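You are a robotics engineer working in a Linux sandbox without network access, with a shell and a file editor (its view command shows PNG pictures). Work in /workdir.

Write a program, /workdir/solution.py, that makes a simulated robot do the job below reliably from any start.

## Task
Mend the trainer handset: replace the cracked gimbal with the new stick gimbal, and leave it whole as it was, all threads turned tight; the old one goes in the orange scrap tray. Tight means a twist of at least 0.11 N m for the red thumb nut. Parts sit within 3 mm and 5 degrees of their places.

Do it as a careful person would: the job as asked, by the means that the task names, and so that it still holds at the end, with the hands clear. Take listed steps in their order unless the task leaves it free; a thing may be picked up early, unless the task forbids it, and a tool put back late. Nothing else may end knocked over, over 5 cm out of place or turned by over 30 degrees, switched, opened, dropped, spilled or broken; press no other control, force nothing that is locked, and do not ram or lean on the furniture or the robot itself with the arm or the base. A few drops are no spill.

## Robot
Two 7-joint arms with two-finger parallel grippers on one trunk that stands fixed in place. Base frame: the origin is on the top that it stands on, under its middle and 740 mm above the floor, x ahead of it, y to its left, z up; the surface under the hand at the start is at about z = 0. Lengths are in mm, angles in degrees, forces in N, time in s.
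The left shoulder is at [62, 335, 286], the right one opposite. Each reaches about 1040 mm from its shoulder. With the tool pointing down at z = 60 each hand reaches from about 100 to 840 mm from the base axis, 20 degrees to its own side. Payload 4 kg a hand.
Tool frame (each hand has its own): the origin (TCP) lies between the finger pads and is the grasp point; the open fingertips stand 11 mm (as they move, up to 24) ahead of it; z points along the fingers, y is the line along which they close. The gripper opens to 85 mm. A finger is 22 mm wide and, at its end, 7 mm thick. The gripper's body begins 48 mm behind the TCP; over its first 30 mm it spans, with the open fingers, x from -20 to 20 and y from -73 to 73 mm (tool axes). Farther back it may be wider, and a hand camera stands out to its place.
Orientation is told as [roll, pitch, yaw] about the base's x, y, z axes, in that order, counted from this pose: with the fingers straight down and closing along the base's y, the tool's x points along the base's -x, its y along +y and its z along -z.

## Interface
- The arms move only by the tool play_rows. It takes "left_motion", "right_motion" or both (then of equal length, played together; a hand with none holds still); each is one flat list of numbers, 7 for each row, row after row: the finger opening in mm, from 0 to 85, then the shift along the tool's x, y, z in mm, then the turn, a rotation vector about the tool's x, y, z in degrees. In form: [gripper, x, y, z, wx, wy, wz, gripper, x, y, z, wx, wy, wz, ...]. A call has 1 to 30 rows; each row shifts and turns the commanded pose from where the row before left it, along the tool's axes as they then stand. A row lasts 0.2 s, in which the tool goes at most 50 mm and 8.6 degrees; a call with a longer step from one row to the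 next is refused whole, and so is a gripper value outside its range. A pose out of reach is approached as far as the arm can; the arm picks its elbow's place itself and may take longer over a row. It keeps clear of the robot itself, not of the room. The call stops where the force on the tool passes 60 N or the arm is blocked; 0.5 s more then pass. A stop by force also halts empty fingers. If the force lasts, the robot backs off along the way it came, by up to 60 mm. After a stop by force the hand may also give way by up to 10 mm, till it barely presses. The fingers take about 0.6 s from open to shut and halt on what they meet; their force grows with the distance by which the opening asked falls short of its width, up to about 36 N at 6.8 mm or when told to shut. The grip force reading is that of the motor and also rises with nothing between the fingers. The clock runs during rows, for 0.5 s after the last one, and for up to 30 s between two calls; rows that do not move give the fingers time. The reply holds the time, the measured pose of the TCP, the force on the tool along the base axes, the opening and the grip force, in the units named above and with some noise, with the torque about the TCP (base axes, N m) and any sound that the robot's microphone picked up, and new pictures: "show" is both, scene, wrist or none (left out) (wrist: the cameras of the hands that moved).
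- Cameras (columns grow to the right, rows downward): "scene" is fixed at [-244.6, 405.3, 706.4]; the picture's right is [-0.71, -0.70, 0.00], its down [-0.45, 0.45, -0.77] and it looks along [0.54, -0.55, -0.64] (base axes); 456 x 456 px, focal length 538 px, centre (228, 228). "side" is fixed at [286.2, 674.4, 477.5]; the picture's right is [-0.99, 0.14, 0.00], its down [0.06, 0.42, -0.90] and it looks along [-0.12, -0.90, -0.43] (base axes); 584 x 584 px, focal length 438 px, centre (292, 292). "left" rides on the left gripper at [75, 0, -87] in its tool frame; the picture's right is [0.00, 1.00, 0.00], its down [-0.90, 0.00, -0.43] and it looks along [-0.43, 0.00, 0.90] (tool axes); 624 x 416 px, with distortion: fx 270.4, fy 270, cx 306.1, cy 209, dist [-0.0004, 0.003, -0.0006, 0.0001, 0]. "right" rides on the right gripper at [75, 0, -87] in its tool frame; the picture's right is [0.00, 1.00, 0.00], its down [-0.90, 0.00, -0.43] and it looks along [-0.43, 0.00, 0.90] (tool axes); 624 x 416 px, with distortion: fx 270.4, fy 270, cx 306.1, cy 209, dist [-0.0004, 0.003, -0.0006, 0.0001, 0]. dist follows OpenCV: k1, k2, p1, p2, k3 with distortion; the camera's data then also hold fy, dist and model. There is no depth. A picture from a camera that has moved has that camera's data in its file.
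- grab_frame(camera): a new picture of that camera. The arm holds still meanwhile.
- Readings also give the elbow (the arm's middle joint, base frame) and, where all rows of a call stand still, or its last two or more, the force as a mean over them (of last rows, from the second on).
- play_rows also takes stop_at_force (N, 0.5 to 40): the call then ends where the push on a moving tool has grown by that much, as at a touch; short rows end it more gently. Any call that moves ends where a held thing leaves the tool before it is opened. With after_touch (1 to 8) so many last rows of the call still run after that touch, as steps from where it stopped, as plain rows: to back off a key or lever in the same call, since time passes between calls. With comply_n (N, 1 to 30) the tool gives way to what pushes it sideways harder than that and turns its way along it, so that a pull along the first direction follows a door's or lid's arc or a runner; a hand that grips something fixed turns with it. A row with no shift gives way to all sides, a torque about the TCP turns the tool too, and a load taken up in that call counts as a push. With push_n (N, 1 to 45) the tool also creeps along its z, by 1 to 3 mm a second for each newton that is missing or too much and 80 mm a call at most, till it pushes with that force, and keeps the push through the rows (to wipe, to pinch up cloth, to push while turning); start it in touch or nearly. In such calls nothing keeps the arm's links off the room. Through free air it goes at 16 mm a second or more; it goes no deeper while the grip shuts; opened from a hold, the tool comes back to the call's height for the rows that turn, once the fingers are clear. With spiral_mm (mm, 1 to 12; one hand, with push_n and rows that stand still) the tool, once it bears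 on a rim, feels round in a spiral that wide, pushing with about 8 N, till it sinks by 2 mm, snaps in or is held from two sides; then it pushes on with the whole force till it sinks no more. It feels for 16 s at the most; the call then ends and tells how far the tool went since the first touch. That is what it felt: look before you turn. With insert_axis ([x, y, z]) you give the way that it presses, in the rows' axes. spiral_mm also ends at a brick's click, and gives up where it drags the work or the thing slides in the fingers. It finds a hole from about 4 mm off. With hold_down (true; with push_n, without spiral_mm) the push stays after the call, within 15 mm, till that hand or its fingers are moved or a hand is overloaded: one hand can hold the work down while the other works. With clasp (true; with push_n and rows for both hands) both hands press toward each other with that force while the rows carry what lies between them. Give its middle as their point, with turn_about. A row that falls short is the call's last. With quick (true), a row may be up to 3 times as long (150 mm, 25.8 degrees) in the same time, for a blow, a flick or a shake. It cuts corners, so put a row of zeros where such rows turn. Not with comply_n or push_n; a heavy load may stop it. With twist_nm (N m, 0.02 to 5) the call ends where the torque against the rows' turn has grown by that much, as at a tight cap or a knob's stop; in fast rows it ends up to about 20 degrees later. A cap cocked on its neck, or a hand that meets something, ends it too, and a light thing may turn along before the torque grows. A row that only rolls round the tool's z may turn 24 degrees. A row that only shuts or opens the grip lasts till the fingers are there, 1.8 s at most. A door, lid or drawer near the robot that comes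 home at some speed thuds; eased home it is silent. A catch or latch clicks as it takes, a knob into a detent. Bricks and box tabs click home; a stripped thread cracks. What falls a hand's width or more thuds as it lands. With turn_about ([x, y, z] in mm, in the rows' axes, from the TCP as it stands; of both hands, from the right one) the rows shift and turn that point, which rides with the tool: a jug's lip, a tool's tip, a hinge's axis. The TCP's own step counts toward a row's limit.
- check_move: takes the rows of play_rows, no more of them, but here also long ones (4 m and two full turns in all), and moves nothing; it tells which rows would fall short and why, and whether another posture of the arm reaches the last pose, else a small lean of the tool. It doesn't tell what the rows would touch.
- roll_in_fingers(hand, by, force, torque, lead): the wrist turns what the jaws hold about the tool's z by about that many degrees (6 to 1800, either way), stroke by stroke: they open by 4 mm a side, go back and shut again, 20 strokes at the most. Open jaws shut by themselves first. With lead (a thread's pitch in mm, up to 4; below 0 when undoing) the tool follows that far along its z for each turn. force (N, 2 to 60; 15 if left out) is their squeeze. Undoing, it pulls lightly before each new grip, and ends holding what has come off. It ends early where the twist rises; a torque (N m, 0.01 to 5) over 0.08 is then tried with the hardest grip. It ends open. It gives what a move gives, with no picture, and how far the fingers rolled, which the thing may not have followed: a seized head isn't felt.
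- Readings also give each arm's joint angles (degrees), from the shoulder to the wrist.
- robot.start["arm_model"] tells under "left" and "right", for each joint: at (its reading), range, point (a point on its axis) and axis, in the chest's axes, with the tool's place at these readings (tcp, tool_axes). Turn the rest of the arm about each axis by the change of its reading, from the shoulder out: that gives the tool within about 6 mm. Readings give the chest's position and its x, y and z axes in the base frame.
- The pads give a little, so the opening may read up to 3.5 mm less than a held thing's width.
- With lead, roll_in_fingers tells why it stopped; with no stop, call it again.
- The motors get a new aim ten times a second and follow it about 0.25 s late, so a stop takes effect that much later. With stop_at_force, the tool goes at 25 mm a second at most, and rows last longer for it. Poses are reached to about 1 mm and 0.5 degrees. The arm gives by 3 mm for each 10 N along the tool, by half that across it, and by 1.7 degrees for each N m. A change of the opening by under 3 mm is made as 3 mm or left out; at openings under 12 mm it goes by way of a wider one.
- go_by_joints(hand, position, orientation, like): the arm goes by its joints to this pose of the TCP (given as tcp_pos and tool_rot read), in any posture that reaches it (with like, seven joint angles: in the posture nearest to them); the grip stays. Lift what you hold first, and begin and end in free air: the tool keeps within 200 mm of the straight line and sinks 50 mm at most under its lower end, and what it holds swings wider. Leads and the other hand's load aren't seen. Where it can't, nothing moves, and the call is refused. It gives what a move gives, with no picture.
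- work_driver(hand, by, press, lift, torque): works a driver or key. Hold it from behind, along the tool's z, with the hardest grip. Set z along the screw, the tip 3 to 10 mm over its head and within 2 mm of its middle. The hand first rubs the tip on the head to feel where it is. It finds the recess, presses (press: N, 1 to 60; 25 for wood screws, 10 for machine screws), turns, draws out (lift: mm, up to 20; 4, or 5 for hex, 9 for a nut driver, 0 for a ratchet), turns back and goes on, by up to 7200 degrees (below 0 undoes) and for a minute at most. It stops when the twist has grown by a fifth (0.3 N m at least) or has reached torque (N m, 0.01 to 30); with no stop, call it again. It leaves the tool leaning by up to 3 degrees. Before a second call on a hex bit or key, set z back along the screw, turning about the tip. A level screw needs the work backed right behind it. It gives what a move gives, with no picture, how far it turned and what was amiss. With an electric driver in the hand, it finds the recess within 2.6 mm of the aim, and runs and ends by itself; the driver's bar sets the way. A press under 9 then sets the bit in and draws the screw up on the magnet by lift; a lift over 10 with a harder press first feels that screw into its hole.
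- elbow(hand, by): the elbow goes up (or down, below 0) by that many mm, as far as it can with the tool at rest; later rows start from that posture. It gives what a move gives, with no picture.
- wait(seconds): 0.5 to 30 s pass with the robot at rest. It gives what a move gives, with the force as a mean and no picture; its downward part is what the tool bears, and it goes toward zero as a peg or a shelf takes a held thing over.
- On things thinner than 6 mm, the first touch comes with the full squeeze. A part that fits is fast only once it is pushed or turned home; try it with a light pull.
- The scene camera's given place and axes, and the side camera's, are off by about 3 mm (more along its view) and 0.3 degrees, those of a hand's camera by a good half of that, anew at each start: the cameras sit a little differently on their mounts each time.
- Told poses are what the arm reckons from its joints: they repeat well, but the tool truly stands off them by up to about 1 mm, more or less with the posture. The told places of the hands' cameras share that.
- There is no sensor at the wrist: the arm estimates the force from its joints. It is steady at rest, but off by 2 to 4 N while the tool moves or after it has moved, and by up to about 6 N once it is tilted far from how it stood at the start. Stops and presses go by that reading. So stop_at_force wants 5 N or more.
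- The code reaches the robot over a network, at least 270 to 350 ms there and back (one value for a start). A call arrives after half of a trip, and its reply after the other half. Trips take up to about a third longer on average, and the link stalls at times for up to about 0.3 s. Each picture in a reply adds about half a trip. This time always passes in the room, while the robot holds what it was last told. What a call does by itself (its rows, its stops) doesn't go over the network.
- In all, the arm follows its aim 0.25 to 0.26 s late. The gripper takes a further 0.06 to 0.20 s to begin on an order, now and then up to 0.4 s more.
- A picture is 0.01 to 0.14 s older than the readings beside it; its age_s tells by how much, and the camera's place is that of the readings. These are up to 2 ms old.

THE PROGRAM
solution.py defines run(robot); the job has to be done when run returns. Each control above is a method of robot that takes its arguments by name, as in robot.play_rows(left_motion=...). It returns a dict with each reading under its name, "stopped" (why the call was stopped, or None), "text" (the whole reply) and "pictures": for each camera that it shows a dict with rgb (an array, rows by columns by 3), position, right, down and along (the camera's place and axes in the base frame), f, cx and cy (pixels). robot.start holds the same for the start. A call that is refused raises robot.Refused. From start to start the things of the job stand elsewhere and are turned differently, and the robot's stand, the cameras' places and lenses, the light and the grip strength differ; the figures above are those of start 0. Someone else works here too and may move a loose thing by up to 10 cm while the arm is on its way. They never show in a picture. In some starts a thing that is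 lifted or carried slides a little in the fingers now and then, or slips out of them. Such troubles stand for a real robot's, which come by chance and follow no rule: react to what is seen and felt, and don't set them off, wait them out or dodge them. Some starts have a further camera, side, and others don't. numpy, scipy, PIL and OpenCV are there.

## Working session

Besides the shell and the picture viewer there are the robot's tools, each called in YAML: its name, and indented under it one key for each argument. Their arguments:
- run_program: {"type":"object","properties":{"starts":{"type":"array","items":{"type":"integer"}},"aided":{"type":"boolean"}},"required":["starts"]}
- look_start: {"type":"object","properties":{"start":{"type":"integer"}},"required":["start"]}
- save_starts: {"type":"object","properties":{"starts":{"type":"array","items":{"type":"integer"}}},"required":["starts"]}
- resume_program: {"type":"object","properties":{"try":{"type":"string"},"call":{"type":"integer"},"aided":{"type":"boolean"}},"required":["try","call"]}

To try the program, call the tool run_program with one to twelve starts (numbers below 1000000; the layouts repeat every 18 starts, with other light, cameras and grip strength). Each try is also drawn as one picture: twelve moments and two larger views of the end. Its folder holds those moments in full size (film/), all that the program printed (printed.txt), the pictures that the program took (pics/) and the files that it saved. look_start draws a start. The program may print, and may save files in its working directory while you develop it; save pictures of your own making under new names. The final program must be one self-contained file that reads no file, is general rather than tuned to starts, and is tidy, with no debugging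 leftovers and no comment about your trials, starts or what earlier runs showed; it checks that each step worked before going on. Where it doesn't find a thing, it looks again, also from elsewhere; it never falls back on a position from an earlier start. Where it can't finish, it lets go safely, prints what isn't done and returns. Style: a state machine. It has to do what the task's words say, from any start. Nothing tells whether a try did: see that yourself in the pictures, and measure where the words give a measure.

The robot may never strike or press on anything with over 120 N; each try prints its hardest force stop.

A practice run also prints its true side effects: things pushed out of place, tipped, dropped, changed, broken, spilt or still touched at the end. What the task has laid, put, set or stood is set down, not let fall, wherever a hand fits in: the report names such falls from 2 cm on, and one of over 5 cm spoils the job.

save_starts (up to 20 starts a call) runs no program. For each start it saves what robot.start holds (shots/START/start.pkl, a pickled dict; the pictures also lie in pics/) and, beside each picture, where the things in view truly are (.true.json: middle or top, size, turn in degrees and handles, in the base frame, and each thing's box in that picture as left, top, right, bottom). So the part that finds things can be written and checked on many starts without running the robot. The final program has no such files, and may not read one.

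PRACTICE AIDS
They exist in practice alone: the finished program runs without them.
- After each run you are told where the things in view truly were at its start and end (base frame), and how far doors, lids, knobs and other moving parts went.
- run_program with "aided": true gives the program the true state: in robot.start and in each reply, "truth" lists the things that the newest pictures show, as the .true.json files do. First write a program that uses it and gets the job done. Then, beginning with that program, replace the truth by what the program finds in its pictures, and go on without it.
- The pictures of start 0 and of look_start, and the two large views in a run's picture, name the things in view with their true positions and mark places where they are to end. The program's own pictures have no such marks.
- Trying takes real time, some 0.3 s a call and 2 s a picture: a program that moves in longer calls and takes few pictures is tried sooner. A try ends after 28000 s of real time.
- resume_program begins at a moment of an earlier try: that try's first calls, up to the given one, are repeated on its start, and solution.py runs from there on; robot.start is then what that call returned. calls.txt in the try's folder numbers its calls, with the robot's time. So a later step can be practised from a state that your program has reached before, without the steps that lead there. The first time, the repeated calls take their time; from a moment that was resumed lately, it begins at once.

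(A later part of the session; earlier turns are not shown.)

run_program:
  starts: [5,8,13,3]
  aided: true

```text
start 5: the program ran to its end; ended at 792 s after 403 calls; force stops 0; side effects: none; picture: runs/031_start5/film.png
truly, at the start (base frame, mm): blue handset body middle [289.0, 16.0, 27.0], turned -68.0 degrees; stick gimbal middle [259.0, 54.0, 40.0], turned -68.0 degrees; stick gimbal middle [120.0, 96.0, 26.0], turned -51.0 degrees; handset faceplate middle [276.0, 11.0, 48.0], turned -68.0 degrees; red thumb nut middle [229.0, -8.0, 48.0], turned -68.0 degrees; red thumb nut middle [324.0, 30.0, 48.0], turned -68.0 degrees; cracked gimbal middle [294.0, -33.0, 40.0], turned -68.0 degrees; orange scrap tray top [317.0, -227.0, 4.0], turned 87.0 degrees; leaflet middle [551.0, 115.0, 133.0], turned -86.0 degrees; orange scrap tray middle [317.0, -227.0, 15.0], turned -93.0 degrees
truly, at the end (base frame, mm): blue handset body middle [290.0, 16.0, 27.0], turned -68.0 degrees; stick gimbal middle [260.0, 54.0, 40.0], turned -68.0 degrees; stick gimbal middle [294.0, -33.0, 40.0], turned -68.0 degrees; handset faceplate middle [277.0, 11.0, 48.0], turned -68.0 degrees; red thumb nut middle [475.0, -187.0, 7.0], turned 88.0 degrees; red thumb nut middle [461.0, -290.0, 7.0], turned 96.0 degrees; cracked gimbal middle [317.0, -227.0, 30.0], turned -93.0 degrees; orange scrap tray top [317.0, -227.0, 4.0], turned 87.0 degrees; orange scrap tray middle [317.0, -227.0, 15.0], turned -93.0 degrees; leaflet middle [551.0, 115.0, 133.0], turned -86.0 degrees
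hop face r main
hop crac r main
hop new  l other
FIT_PLATE: the faceplate has moved
hop face r main
The handset is mended.
sim 791 real 1225 calls 403

start 8: the program ran to its end; ended at 776 s after 380 calls; force stops 0; side effects: none; picture: runs/031_start8/film.png
truly, at the start (base frame, mm): blue handset body middle [290.0, 80.0, 27.0], turned -120.0 degrees; stick gimbal middle [302.0, 127.0, 40.0], turned -120.0 degrees; stick gimbal middle [247.0, 243.0, 26.0], turned 105.0 degrees; handset faceplate middle [278.0, 87.0, 48.0], turned -120.0 degrees; red thumb nut middle [234.0, 112.0, 48.0], turned -120.0 degrees; red thumb nut middle [322.0, 61.0, 48.0], turned -120.0 degrees; cracked gimbal middle [255.0, 46.0, 40.0], turned -120.0 degrees; orange scrap tray top [250.0, -173.0, 4.0], turned 118.0 degrees; leaflet middle [578.0, 70.0, 133.0], turned -91.0 degrees; orange scrap tray middle [250.0, -173.0, 15.0], turned -62.0 degrees
truly, at the end (base frame, mm): blue handset body middle [287.0, 80.0, 27.0], turned -117.0 degrees; stick gimbal middle [296.0, 128.0, 40.0], turned -117.0 degrees; stick gimbal middle [254.0, 44.0, 40.0], turned 63.0 degrees; handset faceplate middle [276.0, 86.0, 48.0], turned -117.0 degrees; red thumb nut middle [130.0, 161.0, 7.0], turned 83.0 degrees; red thumb nut middle [159.0, -51.0, 7.0], turned -50.0 degrees; cracked gimbal middle [251.0, -173.0, 30.0], turned -152.0 degrees; orange scrap tray top [250.0, -173.0, 4.0], turned 118.0 degrees; orange scrap tray middle [250.0, -173.0, 15.0], turned -62.0 degrees; leaflet middle [578.0, 70.0, 133.0], turned -91.0 degrees
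hop face r main
hop crac r main
FIT_NEW: the new gimbal has moved
hop new  r main
hop face r main
The handset is mended.
sim 775 real 1204 calls 380

start 13: the program ran to its end; ended at 1426 s after 649 calls; force stops 0; side effects: none; picture: runs/031_start13/film.png
truly, at the start (base frame, mm): blue handset body middle [315.0, 60.0, 27.0], turned -73.0 degrees; stick gimbal middle [288.0, 101.0, 40.0], turned -73.0 degrees; stick gimbal middle [382.0, 284.0, 26.0], turned -69.0 degrees; handset faceplate middle [302.0, 56.0, 48.0], turned -73.0 degrees; red thumb nut middle [253.0, 41.0, 48.0], turned -73.0 degrees; red thumb nut middle [351.0, 71.0, 48.0], turned -73.0 degrees; cracked gimbal middle [316.0, 11.0, 40.0], turned -73.0 degrees; orange scrap tray top [186.0, -176.0, 4.0], turned 108.0 degrees; leaflet middle [606.0, 62.0, 133.0], turned -94.0 degrees; orange scrap tray middle [186.0, -176.0, 15.0], turned -72.0 degrees
truly, at the end (base frame, mm): blue handset body middle [315.0, 58.0, 27.0], turned -73.0 degrees; stick gimbal middle [288.0, 98.0, 40.0], turned -73.0 degrees; stick gimbal middle [316.0, 9.0, 40.0], turned -72.0 degrees; handset faceplate middle [302.0, 53.0, 48.0], turned -73.0 degrees; red thumb nut middle [159.0, -20.0, 7.0], turned 85.0 degrees; red thumb nut middle [357.0, 400.0, 7.0], turned 163.0 degrees; cracked gimbal middle [186.0, -177.0, 30.0], turned -73.0 degrees; orange scrap tray top [186.0, -176.0, 4.0], turned 108.0 degrees; orange scrap tray middle [186.0, -176.0, 15.0], turned -72.0 degrees; leaflet middle [606.0, 62.0, 133.0], turned -94.0 degrees
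hop crac l main
FIT_NEW: the new gimbal does not go in
hop new  r other
hop new  r other
hop face r other
FIT_PLATE: something has slipped out of the right hand
hop face r other
FIT_PLATE: the faceplate has slid in the fingers
hop face r other
hop face r other
FIT_PLATE: the faceplate has slid in the fingers
hop face r other
hop face r other
FIT_PLATE: the faceplate has slid in the fingers
hop face r other
FIT_PLATE: something has slipped out of the right hand
hop face r other
The handset is mended.
sim 1426 real 1972 calls 649

start 3: the program ran to its end; ended at 1311 s after 597 calls; force stops 0; side effects: none; picture: runs/031_start3/film.png
truly, at the start (base frame, mm): blue handset body middle [204.0, 162.0, 27.0], turned -110.0 degrees; stick gimbal middle [207.0, 211.0, 40.0], turned -110.0 degrees; stick gimbal middle [148.0, 345.0, 26.0], turned 12.0 degrees; handset faceplate middle [191.0, 167.0, 48.0], turned -110.0 degrees; red thumb nut middle [143.0, 184.0, 48.0], turned -110.0 degrees; red thumb nut middle [239.0, 149.0, 48.0], turned -110.0 degrees; cracked gimbal middle [175.0, 122.0, 40.0], turned -110.0 degrees; orange scrap tray top [187.0, -194.0, 4.0], turned 111.0 degrees; leaflet middle [531.0, 208.0, 133.0], turned -97.0 degrees; orange scrap tray middle [187.0, -194.0, 15.0], turned -69.0 degrees
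truly, at the end (base frame, mm): blue handset body middle [202.0, 163.0, 27.0], turned -109.0 degrees; stick gimbal middle [204.0, 212.0, 40.0], turned -109.0 degrees; stick gimbal middle [173.0, 124.0, 40.0], turned -20.0 degrees; handset faceplate middle [189.0, 168.0, 48.0], turned -110.0 degrees; red thumb nut middle [25.0, 146.0, 7.0], turned 137.0 degrees; red thumb nut middle [235.0, -34.0, 7.0], turned 60.0 degrees; cracked gimbal middle [187.0, -193.0, 30.0], turned -160.0 degrees; orange scrap tray top [187.0, -194.0, 4.0], turned 111.0 degrees; leaflet middle [531.0, 208.0, 133.0], turned -97.0 degrees; orange scrap tray middle [187.0, -194.0, 15.0], turned -69.0 degrees
hop face r main
hop crac r main
SCRAP_OLD: the cracked gimbal is not where it was
hop new  l other
hop new  r main
FIT_NEW: the new gimbal has slid in the fingers
hop new  r main
hop new  r main
hop face r main
FIT_PLATE: the handset is not where it was
hop face r main
hop face r main
The handset is mended.
sim 1310 real 1871 calls 597
```

```bash
cd /workdir; for s in 13 3; do echo "== $s"; grep -nE "!!" runs/031_start$s/log.txt | awk '{k=$2$3; if(k!=p) print; p=k}' | cut -c1-120; done; f(){ awk -v a=$2 -v b=$3 '{c=substr($2,2)+0} c>=a&&c<=b' runs/031_start$1/log.txt | grep -E "fit |TRUE|!!|lower ->" | cut -c1-150; }; echo; f 3 335 362 | head -40
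```

```text
== 13
975: 731.1 c423  !! the new gimbal does not go in
1080: 857.4 c470    !! something has slipped out of the right hand
1201:1031.9 c524    !! the faceplate has slid in the fingers
1260:1125.9 c553    !! the faceplate has slid in the fingers
1318:1219.2 c582    !! the faceplate has slid in the fingers
1328:1229.1 c584     !! something has slipped out of the right hand
== 3
987: 731.0 c407    !! the cracked gimbal is not where it was
1203:1047.8 c505    !! the new gimbal has slid in the fingers
1315:1178.8 c555   !! the handset is not where it was

 517.0 c336       TRUE red thumb nut [237.0, 151.0, 53.0] y49.0 t0
 517.0 c336    fit CLOSED <188.7 168.1 0.0 y-109.6> d [-0.1  0.   0. ] [0. 0. 0.] score 0.99 seen 0.80
 518.5 c338       TRUE red thumb nut [237.0, 151.0, 53.0] y60.0 t0
 518.5 c338       TRUE cracked gimbal [174.0, 124.0, 40.0] y-109.0 t0
 518.5 c338    fit CLOSED <188.8 168.4 0.0 y-109.6> d [-0.3  0.   0. ] [0. 0. 0.] score 1.00 seen 0.80
 520.0 c340       TRUE red thumb nut [237.0, 151.0, 53.0] y70.0 t0
 520.0 c340    fit CLOSED <188.9 167.9 0.0 y-109.5> d [0.4 0.2 0. ] [0. 0. 0.] score 1.00 seen 0.73
 522.0 c342     TRUE red thumb nut [237.0, 151.0, 61.0] y70.0 t0
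 522.0 c342  fit CLOSED <188.9 168.5 -0.1 y-109.7> d [-0.6 -0.1 -0.1] [-0.2  0.3 -0.2] score 1.00 seen 0.75
 522.0 c343  fit NUT <236.9 152.4 53.6 y-109.6 t0.9> d [-1.1 -1.1  0.5] [-0.6 -0.6 -0. ] score 1.00 seen 0.74
 531.7 c346   lower -> -0.90
 536.1 c350      TRUE red thumb nut [235.0, -34.0, 7.0] y60.0 t0
 536.1 c350   fit NUT <234.7 -33.0 0.0 y-120.0> d [-1.6 -1.3  0. ] [0. 0. 0.] score 0.97 seen 1.00
 545.7 c353   fit CLOSED <189.0 168.4 0.0 y-109.6> d [-0.5 -0.1  0. ] [ 0.   0.  -0.1] score 0.97 seen 0.89
 549.4 c355   fit CLOSED <188.6 168.4 0.0 y-109.6> d [ 0.1 -0.3  0. ] [ 0.  0. -0.] score 0.91 seen 0.67
 554.0 c359  fit PLATE <188.5 168.4 0.3 y-109.4> d [0.  0.3 0.7] [ 0.2 -0.3 -0. ] score 0.87 seen 0.68
```

```bash
cd /workdir; f(){ awk -v a=$2 -v b=$3 '{c=substr($2,2)+0} c>=a&&c<=b' runs/031_start$1/log.txt | grep -E "fit |TRUE|!!|lower ->|spot ->|pick_up|release" | sed -E 's/ +/ /g' | cut -c1-140; }; f 3 396 407; echo; f 3 548 556; echo; f 13 372 392 | head -24; echo; f 13 515 524;  f 13 546 553
```

```text
 710.5 c399 TRUE cracked gimbal [325.0, 25.0, 26.0] y-133.0 t0
 710.5 c399 fit GIMBAL <324.9 26.2 0.0 y-132.7> d [-0.8 -0.9 0. ] [ 0. 0. -0.3] score 0.98 seen 1.00
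 710.5 c399 pick_up cracked gimbal (36.75,left,<0.0 0.0 33.6 y-90.0>,<187.1 -192.4 4.0 y-159.5>)
 726.0 c405 fit GIMBAL <325.4 27.3 0.0 y-132.4> d [-1.2 -0.4 0. ] [0. 0. 0.3] score 0.97 seen 1.00
 731.0 c407 TRUE cracked gimbal [348.0, 102.0, 26.0] y-133.0 t0
 731.0 c407 fit GIMBAL <325.4 27.3 0.0 y-132.4> d [0. 0. 0.] [0. 0. 0.] score 0.00 seen 1.00
 731.0 c407 spot -> False
 731.0 c407 !! the cracked gimbal is not where it was
 731.0 c407 !! the cracked gimbal is not where it was
 731.0 c407 !! the cracked gimbal is not where it was

1168.0 c551 fit PLATE <505.0 -170.2 -37.9 y-120.0> d [-0. -0.4 0.7] [ 0.1 -0.3 0. ] score 0.95 seen 0.68
1178.8 c555 TRUE handset faceplate [189.0, 168.0, 304.0] y-110.0 t0
1178.8 c555 fit PLATE <188.8 168.2 256.2 y-109.8 t0.5> d [ 0.1 0.5 -0.3] [0.1 0.1 0. ] score 0.95 seen 0.67
1178.8 c555 fit BODY <187.8 168.7 0.0 y-107.4> d [ 0. -0.9 0. ] [0. 0. 2.2] score 0.45 seen 0.09
1178.8 c555 spot -> False
1178.8 c555 !! the handset is not where it was
1178.8 c555 !! the handset is not where it was

 659.1 c373 lower -> 3.90
 665.6 c377 lower -> 4.00
 671.7 c381 lower -> 4.00
 676.8 c385 lower -> 12.30
 681.7 c389 lower -> 12.50

1011.2 c515 fit PLATE <400.4 -275.0 -38.0 y-106.3> d [0.9 0.3 0. ] [0. 0. 0.] score 0.99 seen 1.00
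1016.5 c517 fit PLATE <400.2 -275.3 -38.0 y-106.3> d [ 0.4 -0.1 0. ] [ 0. 0. -0.] score 0.95 seen 0.68
1021.2 c521 TRUE handset faceplate [400.0, -275.0, 10.0] y-106.0 t0
1021.2 c521 fit PLATE <398.1 -275.3 -41.1 y-106.4> d [ 0.9 -1.7 -3.1] [-0.2 -0. -0. ] score 0.95 seen 0.72
1031.9 c524 TRUE handset faceplate [301.0, 54.0, 298.0] y-72.0 t1
1031.9 c524 fit PLATE <301.7 53.4 247.1 y-72.4 t0.9> d [ 0.2 1.3 -6.2] [0.9 0.2 0. ] score 0.95 seen 0.72
1031.9 c524 !! the faceplate has slid in the fingers
1031.9 c524 !! the faceplate has slid in the fingers
1031.9 c524 !! the faceplate has slid in the fingers
1110.6 c546 fit PLATE <400.7 -275.5 -38.0 y-120.8> d [ 0.4 -0. 0. ] [ 0. 0. -0.] score 0.95 seen 0.68
1115.2 c550 TRUE handset faceplate [400.0, -275.0, 10.0] y-121.0 t0
1115.2 c550 fit PLATE <399.1 -275.3 -41.3 y-120.8> d [ 0.6 -1.6 -3.1] [-0.2 0.1 -0. ] score 0.94 seen 0.70
1125.9 c553 TRUE handset faceplate [301.0, 54.0, 295.0] y-72.0 t0
1125.9 c553 fit PLATE <300.7 52.1 245.3 y-72.2 t1.0> d [ 1.1 0. -7.5] [-0.8 -0.3 0. ] score 0.95 seen 0.72
1125.9 c553 !! the faceplate has slid in the fingers
1125.9 c553 !! the faceplate has slid in the fingers
1125.9 c553 !! the faceplate has slid in the fingers
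```

```bash
cd /workdir && ls && cat dev/build.py && wc -l src/*
```

```text
dev
old
pics
runs
shots
solution.py
src
src_v020
src_v021
src_v023
src_v024
src_v025
src_v028
start0
import sys,glob
src=''.join(open(f).read() for f in sorted(glob.glob('/workdir/src/*.py')))
for f in sys.argv[1:]: src+='\n'+open(f).read()
open('/workdir/solution.py','w').write(src); compile(src,'solution.py','exec'); print(len(src.splitlines()),'lines')
    29 src/00_head.py
   477 src/10_vision.py
   260 src/20_parts.py
   253 src/30_arm.py
   343 src/40_plan.py
   379 src/50_worker.py
   402 src/60_job.py
  2143 total
```

```bash
cd /workdir && cat src/00_head* src/10_vision*
```

```text
"""Mend the trainer handset: swap its cracked gimbal for the new one.

The job is a state machine (class Job). Every part is found by fitting its
edges to the hand cameras' pictures, is looked at again just before it is
gripped, and is measured in the fingers before it is fitted.
"""

import collections
import contextlib
import enum
import functools
import itertools
import math

import cv2
import numpy as np
from scipy.ndimage import maximum_filter1d
from scipy.optimize import least_squares
from scipy.spatial.transform import Rotation


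class Setback(Exception):
    """A step did not come off; it may be tried again."""


class NoWay(Setback):
    """The robot refused a move, and nothing has moved."""


# ---------------------------------------------------------------- geometry

TOOL_DOWN = np.diag([-1.0, 1.0, -1.0])
UP = np.array([0.0, 0.0, 1.0])


def wrap(angle, period=360.0):
    return (angle + period / 2) % period - period / 2


def rotation(vector):
    """Matrix of a rotation vector given in degrees."""
    return Rotation.from_rotvec(vector, degrees=True).as_matrix()


def about_z(angle):
    return rotation([0.0, 0.0, angle])


def turn_of(matrix):
    return Rotation.from_matrix(matrix).as_rotvec(degrees=True)


def heading(vector):
    return math.degrees(math.atan2(vector[1], vector[0]))


def flat(vector):
    return math.hypot(vector[0], vector[1])


def tilted(tilts, spins=(0,), step=12.0):
    """Turns that tilt by these angles toward all sides, each after these spins about the vertical."""
    return [about_z(toward) @ rotation([0, tilt, 0]) @ about_z(spin) for tilt in tilts for spin in spins
            for toward in np.linspace(0, 360, round(360 / step * math.sin(math.radians(tilt))) or 1, endpoint=False)]


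class Pose:
    """A rigid frame: position p and axes R."""

    def __init__(self, p, R):
        self.p, self.R = np.array(p, float), np.array(R, float)

    @staticmethod
    def level(x, y, z, yaw):
        return Pose([x, y, z], about_z(yaw))

    def __matmul__(self, other):
        return Pose(self.p + self.R @ other.p, self.R @ other.R)

    def inverse(self):
        return Pose(-self.R.T @ self.p, self.R.T)

    def at(self, points):
        return np.asarray(points, float) @ self.R.T + self.p

    def shifted(self, shift):
        return Pose(self.p + shift, self.R)

    def at_height(self, z):
        return Pose([self.p[0], self.p[1], z], self.R)

    def turned(self, angle):
        """The same place, turned about the vertical."""
        return Pose(self.p, about_z(angle) @ self.R)

    def nudged(self, change):
        """Shifted and turned along its own axes."""
        return self @ Pose(change[:3], rotation(change[3:]))

    @property
    def yaw(self):
        return heading([self.R[0, 0] + self.R[1, 1], self.R[1, 0] - self.R[0, 1]])

    @property
    def tilt(self):
        return math.degrees(math.acos(np.clip(self.R[2, 2], -1, 1)))


HERE = Pose.level(0, 0, 0, 0)


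# ---------------------------------------------------------------- pictures

RED, GREEN, BLUE, GREY, TINTED, REDNESS, NOT_RED = range(7)
OUT_OF_SIGHT = -9999

# Half of the gripper's own outline in a hand camera (tangents), by opening.
GRIPPER_OUTLINE = {
    0: [(0, .06), (.05, .06), (.11, .12), (.13, .26), (.32, .29), (1.2, .95), (0, .95), (0, .3), (0, .2)],
    48: [(.185, .085), (.245, .085), (.31, .14), (.39, .26), (.60, .30), (1.2, .80), (.19, .95), (.215, .45), (.165, .22)],
    85: [(.335, .13), (.42, .13), (.52, .21), (.65, .35), (.89, .40), (1.2, .68), (.27, .95), (.44, .50), (.32, .27)],
}
PALM_OUTLINE = [(0, .60), (.25, .60), (.40, .75), (.40, .95), (0, .95)]


class View:
    """A picture with its camera, and which of its pixels show the room."""

    def __init__(self, picture, opening, mount=None):
        """The mount is how the camera truly sits, once that is known."""
        rgb = cv2.GaussianBlur(np.asarray(picture["rgb"], np.float32), (0, 0), 0.6)
        self.image = rgb
        axes = np.array([picture["right"], picture["down"], picture["along"]], float).T
        self.told = Pose(picture["position"], axes)
        self.camera = self.told if mount is None else self.told.nudged(mount)
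        self.slack = 1.7 if mount is None else 1.1    # mm by which an edge may seem out of place
        self.doubt = 3.0 if mount is None else 0.0    # mm by which the camera may sit off its told place
        self.focal = np.array([picture["f"], picture.get("fy", picture["f"])], float)
        self.centre = np.array([picture["cx"], picture["cy"]], float)
        self.dist = np.array(picture.get("dist", np.zeros(5)), float)
        self.clear = np.zeros(rgb.shape[:2], np.uint8)
        self.clear[3:-3, 3:-3] = 1
        self.hide_gripper(opening)

    def hide_gripper(self, opening):
        table = np.array(list(GRIPPER_OUTLINE.values()))
        finger = np.apply_along_axis(lambda v: np.interp(opening, list(GRIPPER_OUTLINE), v), 0, table)
        for outline in (finger, np.array(PALM_OUTLINE)):
            for side in (-1, 1):
                corners = outline * [side, 1] * self.focal + self.centre
                cv2.fillPoly(self.clear, [np.round(corners).astype(np.int32)], 0)

    def hide(self, body, *windows):
        """Leave out what lies behind a convex body, but for its windows; each is a set of points."""
        shown = np.ones_like(self.clear)
        for points in (body, *windows):
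            pixels = self.project(points)
            pixels = np.round(pixels[pixels[:, 0] > OUT_OF_SIGHT]).astype(np.int32)
            if len(pixels):
                cv2.fillPoly(shown, [cv2.convexHull(pixels)], int(points is not body))
        self.clear &= cv2.erode(shown, np.ones((3, 3)))

    def covers(self, body, points):
        """Which points lie well inside the outline of a convex body."""
        corners = cv2.convexHull(self.project(body).astype(np.float32))[:, 0]
        outward = across(np.roll(corners, -1, axis=0) - corners, corners - corners.mean(axis=0))
        return np.max(self.project(points) @ outward.T - np.sum(corners * outward, axis=1), axis=1) < -1.2

    def project(self, points, camera=None):
        camera = camera or self.camera
        local = (np.asarray(points, float) - camera.p) @ camera.R
        depth = np.maximum(local[..., 2], 1.0)
        x, y = local[..., 0] / depth, local[..., 1] / depth
        r2 = x * x + y * y
        k1, k2, p1, p2, k3 = self.dist
        gain = 1 + r2 * (k1 + r2 * (k2 + r2 * k3))
        u = x * gain + 2 * p1 * x * y + p2 * (r2 + 2 * x * x)
        v = y * gain + p1 * (r2 + 2 * y * y) + 2 * p2 * x * y
        pixels = np.stack([u, v], axis=-1) * self.focal + self.centre
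        pixels[(local[..., 2] < 20) | (r2 > 4)] = OUT_OF_SIGHT
        return pixels

    def sample(self, pixels):
        """Colours at these pixels, and whether each is in clear view."""
        grid = np.asarray(pixels, np.float32).reshape(len(pixels), -1, 2)
        colours = cv2.remap(self.image, grid, None, cv2.INTER_LINEAR)
        seen = cv2.remap(self.clear, grid, None, cv2.INTER_NEAREST) > 0
        red, green, blue = np.moveaxis(colours, 2, 0)
        high, low = np.maximum(np.maximum(red, green), blue), np.minimum(np.minimum(red, green), blue)
        colours = np.dstack([colours, (red + green + blue) / 3, 2 * high - low,
                             np.maximum(100 + red - 1.1 * green, 0), np.maximum(20 + green - 0.3 * red, 0)])
        return colours.reshape(pixels.shape[:-1] + (-1,)), seen.reshape(pixels.shape[:-1])

    def from_above(self, xs, ys, z):
        """The picture as a map of the level z: rows follow x, columns y."""
        x, y = np.meshgrid(xs, ys, indexing="ij")
        return self.sample(self.project(np.stack([x, y, np.full(x.shape, z)], axis=-1)))


def is_dull(colours):
    """How far, from 0 to 1, colours are a dark grey."""
    high, low = colours[..., :3].max(axis=-1), colours[..., :3].min(axis=-1)
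    return np.clip(3 - 8 * (high - low) / (high + 20), 0, 1) * np.clip((160 - high) / 40, 0, 1)


def is_red(colours):
    return np.clip(5 * colours[..., RED] / (colours[..., GREEN] + colours[..., BLUE] + 20) - 2.75, 0, 1)


# ---------------------------------------------------------------- shapes

# Kinds of level edge: the faces that meet there, as shares of its outward direction and of the vertical.
MARK = (0, 1), (0, 0)
UNDERMARK = (0, -1), (0, 0)
FAR = (1, 0), (0, 1)      # a solid's top edge, which stands out on its far side
NEAR = (1, 0), (0, -1)    # its foot, which stands out on the near side


def circle(x, y, radius, count):
    angles = (np.arange(count) + 0.5) * 2 * np.pi / count
    outward = np.stack([np.cos(angles), np.sin(angles)], axis=1)
    return np.array([x, y]) + radius * outward, outward


COMPASS = circle(0, 0, 1, 48)[1]


def sides(corners, inset, count):
    """Points along a counter-clockwise polygon, away from its corners."""
    points, outward = [], []
    corners = np.array(corners, float)
    for a, b in zip(corners, np.roll(corners, -1, axis=0)):
        length = np.linalg.norm(b - a)
        along = (b - a) / length
        points += [a + along * s for s in np.linspace(inset, length - inset, count)]
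        outward += [[along[1], -along[0]]] * count
    return np.array(points), np.array(outward)


def box(x, y, half_x, half_y, inset, count):
    return sides([(x - half_x, y - half_y), (x + half_x, y - half_y),
                  (x + half_x, y + half_y), (x - half_x, y + half_y)], inset, count)


def at_level(points, z):
    return np.column_stack([points, np.full(len(points), z)])


def prism(corners, bottom, top):
    """An upright convex solid, given by its corners."""
    return np.vstack([at_level(corners, bottom), at_level(corners, top)])


def block(x, y, half_x, half_y, bottom, top):
    return prism([(x + i * half_x, y + j * half_y) for i in (-1, 1) for j in (-1, 1)], bottom, top)


def drum(x, y, radius, bottom, top):
    return prism(circle(x, y, radius, 12)[0], bottom, top)


def distance_to(solid, points):
    """How far points are outside an upright convex solid."""
    beside = np.max(points[:, :2] @ COMPASS.T - np.max(solid[:, :2] @ COMPASS.T, axis=0), axis=1)
    return np.max([beside, points[:, 2] - solid[:, 2].max(), solid[:, 2].min() - points[:, 2]], axis=0)


def edge_rows(*columns):
    """Rows of point, outward direction, tangent, two face normals, colour channel and contrast sign."""
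    return np.hstack([np.broadcast_to(column, (len(columns[0]), np.shape(column)[-1])) for column in columns])


DARK, BRIGHT, EITHER = 1, -1, 0    # how the inside of an edge compares with the outside


def edge(outline, z, channel, inside=DARK, kind=MARK):
    """A level edge."""
    outward = at_level(outline[1], 0)
    faces = [out * outward + up * UP for out, up in kind]
    return edge_rows(at_level(outline[0], z), outward + faces[1], np.cross(UP, outward), *faces, [channel, inside])


def flanks(radius, count, heights, channel, inside=DARK):
    """The upright edges of a regular prism, of which two stand out at a time."""
    points, outward = circle(0, 0, radius, count)
    outward = at_level(outward, 0)
    faces = [outward @ about_z(side * 180 / count) for side in (-1, 1)]
    return np.vstack([edge_rows(at_level(points, z), outward, UP, *faces, [channel, inside]) for z in heights])


class Shape:
    """The edges by which a part is known, in the part's own frame."""

    def __init__(self, period, *edges, solids=(), fills=(), guises=(np.eye(3),)):
        """The solids, the main one first, hide one another's edges; the guises are turns that a search may confuse.

        Each of the fills is a test of colour, and points inside the part at which it holds.
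        """
        rows = np.vstack(edges)
        self.period, self.solids, self.fills = period, solids, fills
        self.points, self.outward, self.tangents = rows[:, :3], rows[:, 3:6], rows[:, 6:9]
        self.faces, self.channel, self.sign = rows[:, 9:15].reshape(-1, 2, 3), rows[:, 15].astype(int), rows[:, 16]
        self.marks = ~self.faces[:, 1].any(axis=1)
        self.radius = np.hypot(rows[:, 0], rows[:, 1]).max()
        self.middle = solids[0].mean(axis=0) if solids else self.points.mean(axis=0) * UP
        self.guises = [Pose(self.middle - turn @ self.middle, turn) for turn in guises]

    def yaws(self, near, within=180.0):
        """The turns about the vertical that a search has to try."""
        half = min(within, self.period / 2)
        return near + np.arange(-half, half + 1, 4.0 if self.radius > 40 else 10.0)

    def shown(self, view, pose):
        """Which edge points stand out: one of their faces is toward the camera, and the other is not."""
        sight = pose.inverse().at(view.camera.p) - self.points
        facing = np.sum(self.faces * sight[:, None], axis=2) / np.linalg.norm(sight, axis=1, keepdims=True)
        shown = (facing.min(axis=1) < 0.02) & (facing.max(axis=1) > 0.12)
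        for solid in self.solids:
            shown &= self.marks | ~view.covers(pose.at(solid), pose.at(self.points))
        return shown

    def filled(self, views, pose):
        """The share of its fills in view that have their colour."""
        shares = [1.0]
        for view, (test, points) in itertools.product(views, self.fills):
            colours, seen = view.sample(view.project(pose.at(points)))
            behind = view.covers(pose.at(self.solids[0]), pose.at(points)) & (distance_to(self.solids[0], points) > 0)
            shares += test(colours)[seen & ~behind].tolist()
        return np.mean(shares)


Match = collections.namedtuple("Match", "view points pixels normals found shown")
Fit = collections.namedtuple("Fit", "pose score seen")


def across(tangents, outward):
    """Unit normals to tangents in a plane, on their outward side."""
    normals = np.stack([tangents[:, 1], -tangents[:, 0]], axis=1)
    normals /= np.linalg.norm(normals, axis=1, keepdims=True) + 1e-9
    return normals * np.sign(np.sum(normals * outward[:, :2], axis=1))[:, None]


def match_edges(view, shape, pose, reach):
    """Look for each visible edge point within reach pixels across the edge."""
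    pixels, along, out = view.project(pose.at([shape.points, shape.points + shape.tangents, shape.points + shape.outward]))
    normals = across(along - pixels, out - pixels)
    steps = np.arange(-reach - 1.5, reach + 1.6, 0.5)
    colours, seen = view.sample(pixels[:, None] + steps[None, :, None] * normals[:, None])
    index = np.arange(len(pixels))
    values = colours[index, :, shape.channel]
    slope = values[:, 4:] - values[:, :-4]
    slope = np.where(shape.sign[:, None], slope * shape.sign[:, None], np.abs(slope))
    slope *= seen[:, 4:] & seen[:, :-4]
    contrast = slope / (values[:, 4:] + values[:, :-4] + 30)
    inner, offsets = slope[:, 1:-1], steps[3:-3]
    peak = (inner >= slope[:, :-2]) & (inner > slope[:, 2:]) & (inner > 4) & (contrast[:, 1:-1] > 0.035)
    merit = peak * np.sqrt(np.abs(contrast[:, 1:-1])) * np.exp(-0.5 * (offsets / reach) ** 2)
    best = merit.argmax(axis=1)
    a, b, c = (slope[index, best + k] for k in range(3))
    offset = offsets[best] + 0.25 * (a - c) / np.minimum(a - 2 * b + c, -1e-6)
    middle, shown = len(steps) // 2, shape.shown(view, pose)
    visible = seen[:, middle - 3:middle + 4].all(axis=1) & shown
    found = merit[index, best] > 0
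    pixels = pixels + (offset * found)[:, None] * normals
    return Match(view, shape.points[visible], pixels[visible], normals[visible], found[visible], shown.sum())


def edge_errors(match, pose, camera=None):
    if not match.found.any():
        return np.zeros(0)
    gaps = match.view.project(pose.at(match.points), camera) - match.pixels
    return np.sum(gaps * match.normals, axis=1)[match.found]


def solve(errors, start, spread, scale):
    """Robust least squares, each unknown held to zero by its spread."""
    x = np.array(start, float)
    free = np.flatnonzero(spread)
    for _ in range(3):
        now = errors(x)
        slopes = np.array([(errors(x + 0.01 * np.eye(len(x))[i]) - now) / 0.01 for i in free])
        weighted = slopes / (1 + (now / scale) ** 2) ** 2
        prior = 1 / np.asarray(spread, float)[free] ** 2
        x[free] -= np.linalg.solve(weighted @ slopes.T + np.diag(prior), weighted @ now + prior * x[free])
    return x


ON_TABLE = (6, 6, 0, 0, 0, 6)
IN_SPACE = (5, 5, 5, 8, 8, 8)
IN_HAND = (5, 5, 5, 8, 8, 0)


def fit(views, shape, guess, spread=ON_TABLE, reaches=(7, 4, 2.5, 2)):
    """The pose near the guess at which the shape's edges lie on the pictures' edges.

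    The score is the share of the edges in view that are found; seen is the share that is in view.
    """
    def seeming(x, view):
        return guess.nudged(x[:6]).shifted(view.doubt * view.camera.R @ x[6:])

    mount = np.array([0.7 * (len(views) > 1), 0.7 * (len(views) > 1), 1.0]) * any(view.doubt for view in views)
    change, spread = np.zeros(9), np.array([*spread[:5], spread[5] * (shape.period > 0), *mount])
    for reach in reaches:
        matches = [match_edges(view, shape, seeming(change, view), reach) for view in views]
        change = solve(lambda x: np.concatenate([edge_errors(m, seeming(x, m.view)) for m in matches]),
                       change, spread, reach / 2)
    hits = visible = shown = 0
    for view in views:
        pose = seeming(change, view)
        scale = view.focal[0] / np.linalg.norm(view.camera.p - pose.p)
        tolerance = np.clip(view.slack * scale, 1.0, 1.45 * view.slack)
        match = match_edges(view, shape, pose, 2 if tolerance < 1.7 else 3)
        hits += np.sum(np.abs(edge_errors(match, pose)) < tolerance)
        visible, shown = visible + len(match.points), shown + match.shown
    pose = guess.nudged(change[:6])
    return Fit(pose, hits / max(visible, 20) * min(1.0, shape.filled(views, pose) / 0.75), visible / max(shown, 1))


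def edge_strengths(view, xs, ys, z, channel, bins):
    """For each edge direction, how well each cell of the level z shows such an edge."""
    colours, seen = view.from_above(xs, ys, z)
    values = np.ascontiguousarray(colours[..., channel])
    scale = cv2.erode(seen.astype(np.uint8), np.ones((3, 3))) / (cv2.blur(values, (3, 3)) + 20)
    along_x, along_y = (cv2.Sobel(values, -1, *order) * scale / 8 for order in ((0, 1), (1, 0)))
    size = np.hypot(along_x, along_y) + 1e-6
    strengths = []
    for angle in np.arange(bins) * 2 * np.pi / bins:
        agreement = (along_x * math.cos(angle) + along_y * math.sin(angle)) / size
        strength = np.maximum(agreement, 0) ** 8 * size ** 2 / (size ** 2 + 0.02 ** 2)
        strengths.append(cv2.GaussianBlur(strength.astype(np.float32), (0, 0), 0.8))
    return np.array(strengths)


def template(shape, attitude, cell, bins):
    """Cell, level, channel and direction of edge points that may stand out from above."""
    tangents, upward = shape.tangents @ attitude.R.T, shape.faces @ attitude.R[2]
    brighter = across(tangents, shape.outward @ attitude.R.T) * np.where(shape.sign == BRIGHT, -1, 1)[:, None]
    directions = np.round(np.arctan2(brighter[:, 1], brighter[:, 0]) * bins / (2 * np.pi)) % bins
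    rows = np.column_stack([np.round(attitude.at(shape.points) / cell), shape.channel, directions]).astype(int)
    outlines = (upward.min(axis=1) < 0.25) & (upward.max(axis=1) > -0.25)
    rows = rows[np.where(shape.marks, upward[:, 0] > 0.5, outlines) & (np.abs(tangents[:, 2]) < 0.7)]
    return rows[np.unique(np.linspace(0, len(rows) - 1, 90).astype(int))]


def search(views, shape, centre, within, attitudes, spread=ON_TABLE, free=None, count=5, cell=2.5, bins=16):
    """Fits of a shape near a centre, best first.

    The attitudes are the heights and turns to try; free tells at which points there is room for its middle.
    """
    attitudes = [attitude.shifted(-attitude.at(shape.middle) * [1, 1, 0]) for attitude in attitudes]
    templates = [template(shape, attitude, cell, bins) for attitude in attitudes]
    pad, size = max(np.abs(rows[:, :2]).max() for rows in templates) + 2, int(2 * within / cell)
    xs, ys = (middle - within + cell * np.arange(-pad, size + pad) for middle in centre[:2])
    places = np.stack(np.meshgrid(xs[pad:-pad], ys[pad:-pad], indexing="ij"), axis=-1)

    @functools.lru_cache(None)
    def layer(level, channel):
        return sum(edge_strengths(view, xs, ys, level * cell, channel, bins) for view in views)

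    @functools.lru_cache(None)
    def filling(level, test):
        maps = (view.from_above(xs, ys, level * cell) for view in views)
        return np.mean([np.where(seen, test(colours), 0.7) for colours, seen in maps], axis=0) ** 2

    @functools.lru_cache(None)
    def room(level):
        return free(at_level(places.reshape(-1, 2), level * cell)).reshape(size, size) if free else 1

    best, best_index = np.zeros((size, size), np.float32), np.zeros((size, size), int)
    for index, rows in enumerate(templates):
        total = np.zeros_like(best)
        for i, j, level, channel, direction in (rows + [pad, pad, 0, 0, 0]).tolist():
            total += layer(level, channel)[direction, i:i + size, j:j + size]
        for test, points in shape.fills:
            cells = np.round(attitudes[index].at(points) / cell).astype(int) + [pad, pad, 0]
            total *= 0.5 + np.mean([filling(level, test)[i:i + size, j:j + size] for i, j, level in cells.tolist()], axis=0)
        total *= room(round(attitudes[index].at(shape.middle)[2] / cell)) / (len(rows) + 10)
        best_index[total > best] = index
        best = np.maximum(best, total)
    fits = []
    for _ in range(count):
        i, j = np.unravel_index(best.argmax(), best.shape)
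        guess = attitudes[best_index[i, j]].shifted([*places[i, j], 0])
        reach = np.clip(round(0.25 * shape.radius * views[0].focal[0] / np.linalg.norm(views[0].camera.p - guess.p)), 4, 9)
        rough = [fit(views, shape, guess @ guise, spread, (reach, 4)) for guise in shape.guises]
        for start in sorted(rough, key=lambda f: -f.score)[:6]:
            found = fit(views, shape, start.pose, spread, (3, 2, 2))
            if not free or free(found.pose.at([shape.middle]))[0]:
                fits.append(found._replace(score=found.score * min(1.0, found.seen / 0.4)))
        cv2.circle(best, (int(j), int(i)), int(max(15, min(30, shape.radius)) / cell), 0, -1)
    return sorted(fits, key=lambda f: -f.score)


def calibrate(views, shape, guess):
    """How a hand camera truly sits on its mount, from views of one part from all round."""
    x = np.zeros(12)
    for reach in (6, 3, 2, 2):
        for view in views:
            view.camera = view.told.nudged(x[6:])
        matches = [match_edges(view, shape, guess.nudged(x[:6]), reach) for view in views]
        x = solve(lambda v: np.concatenate([edge_errors(m, guess.nudged(v[:6]), m.view.told.nudged(v[6:]))
                                            for m in matches]),
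                  x, ON_TABLE + (3, 3, 5, 0.3, 0.3, 0.3), reach / 2)
    for view in views:
        view.camera = view.told.nudged(x[6:])
    return x[6:], guess.nudged(x[:6])
```

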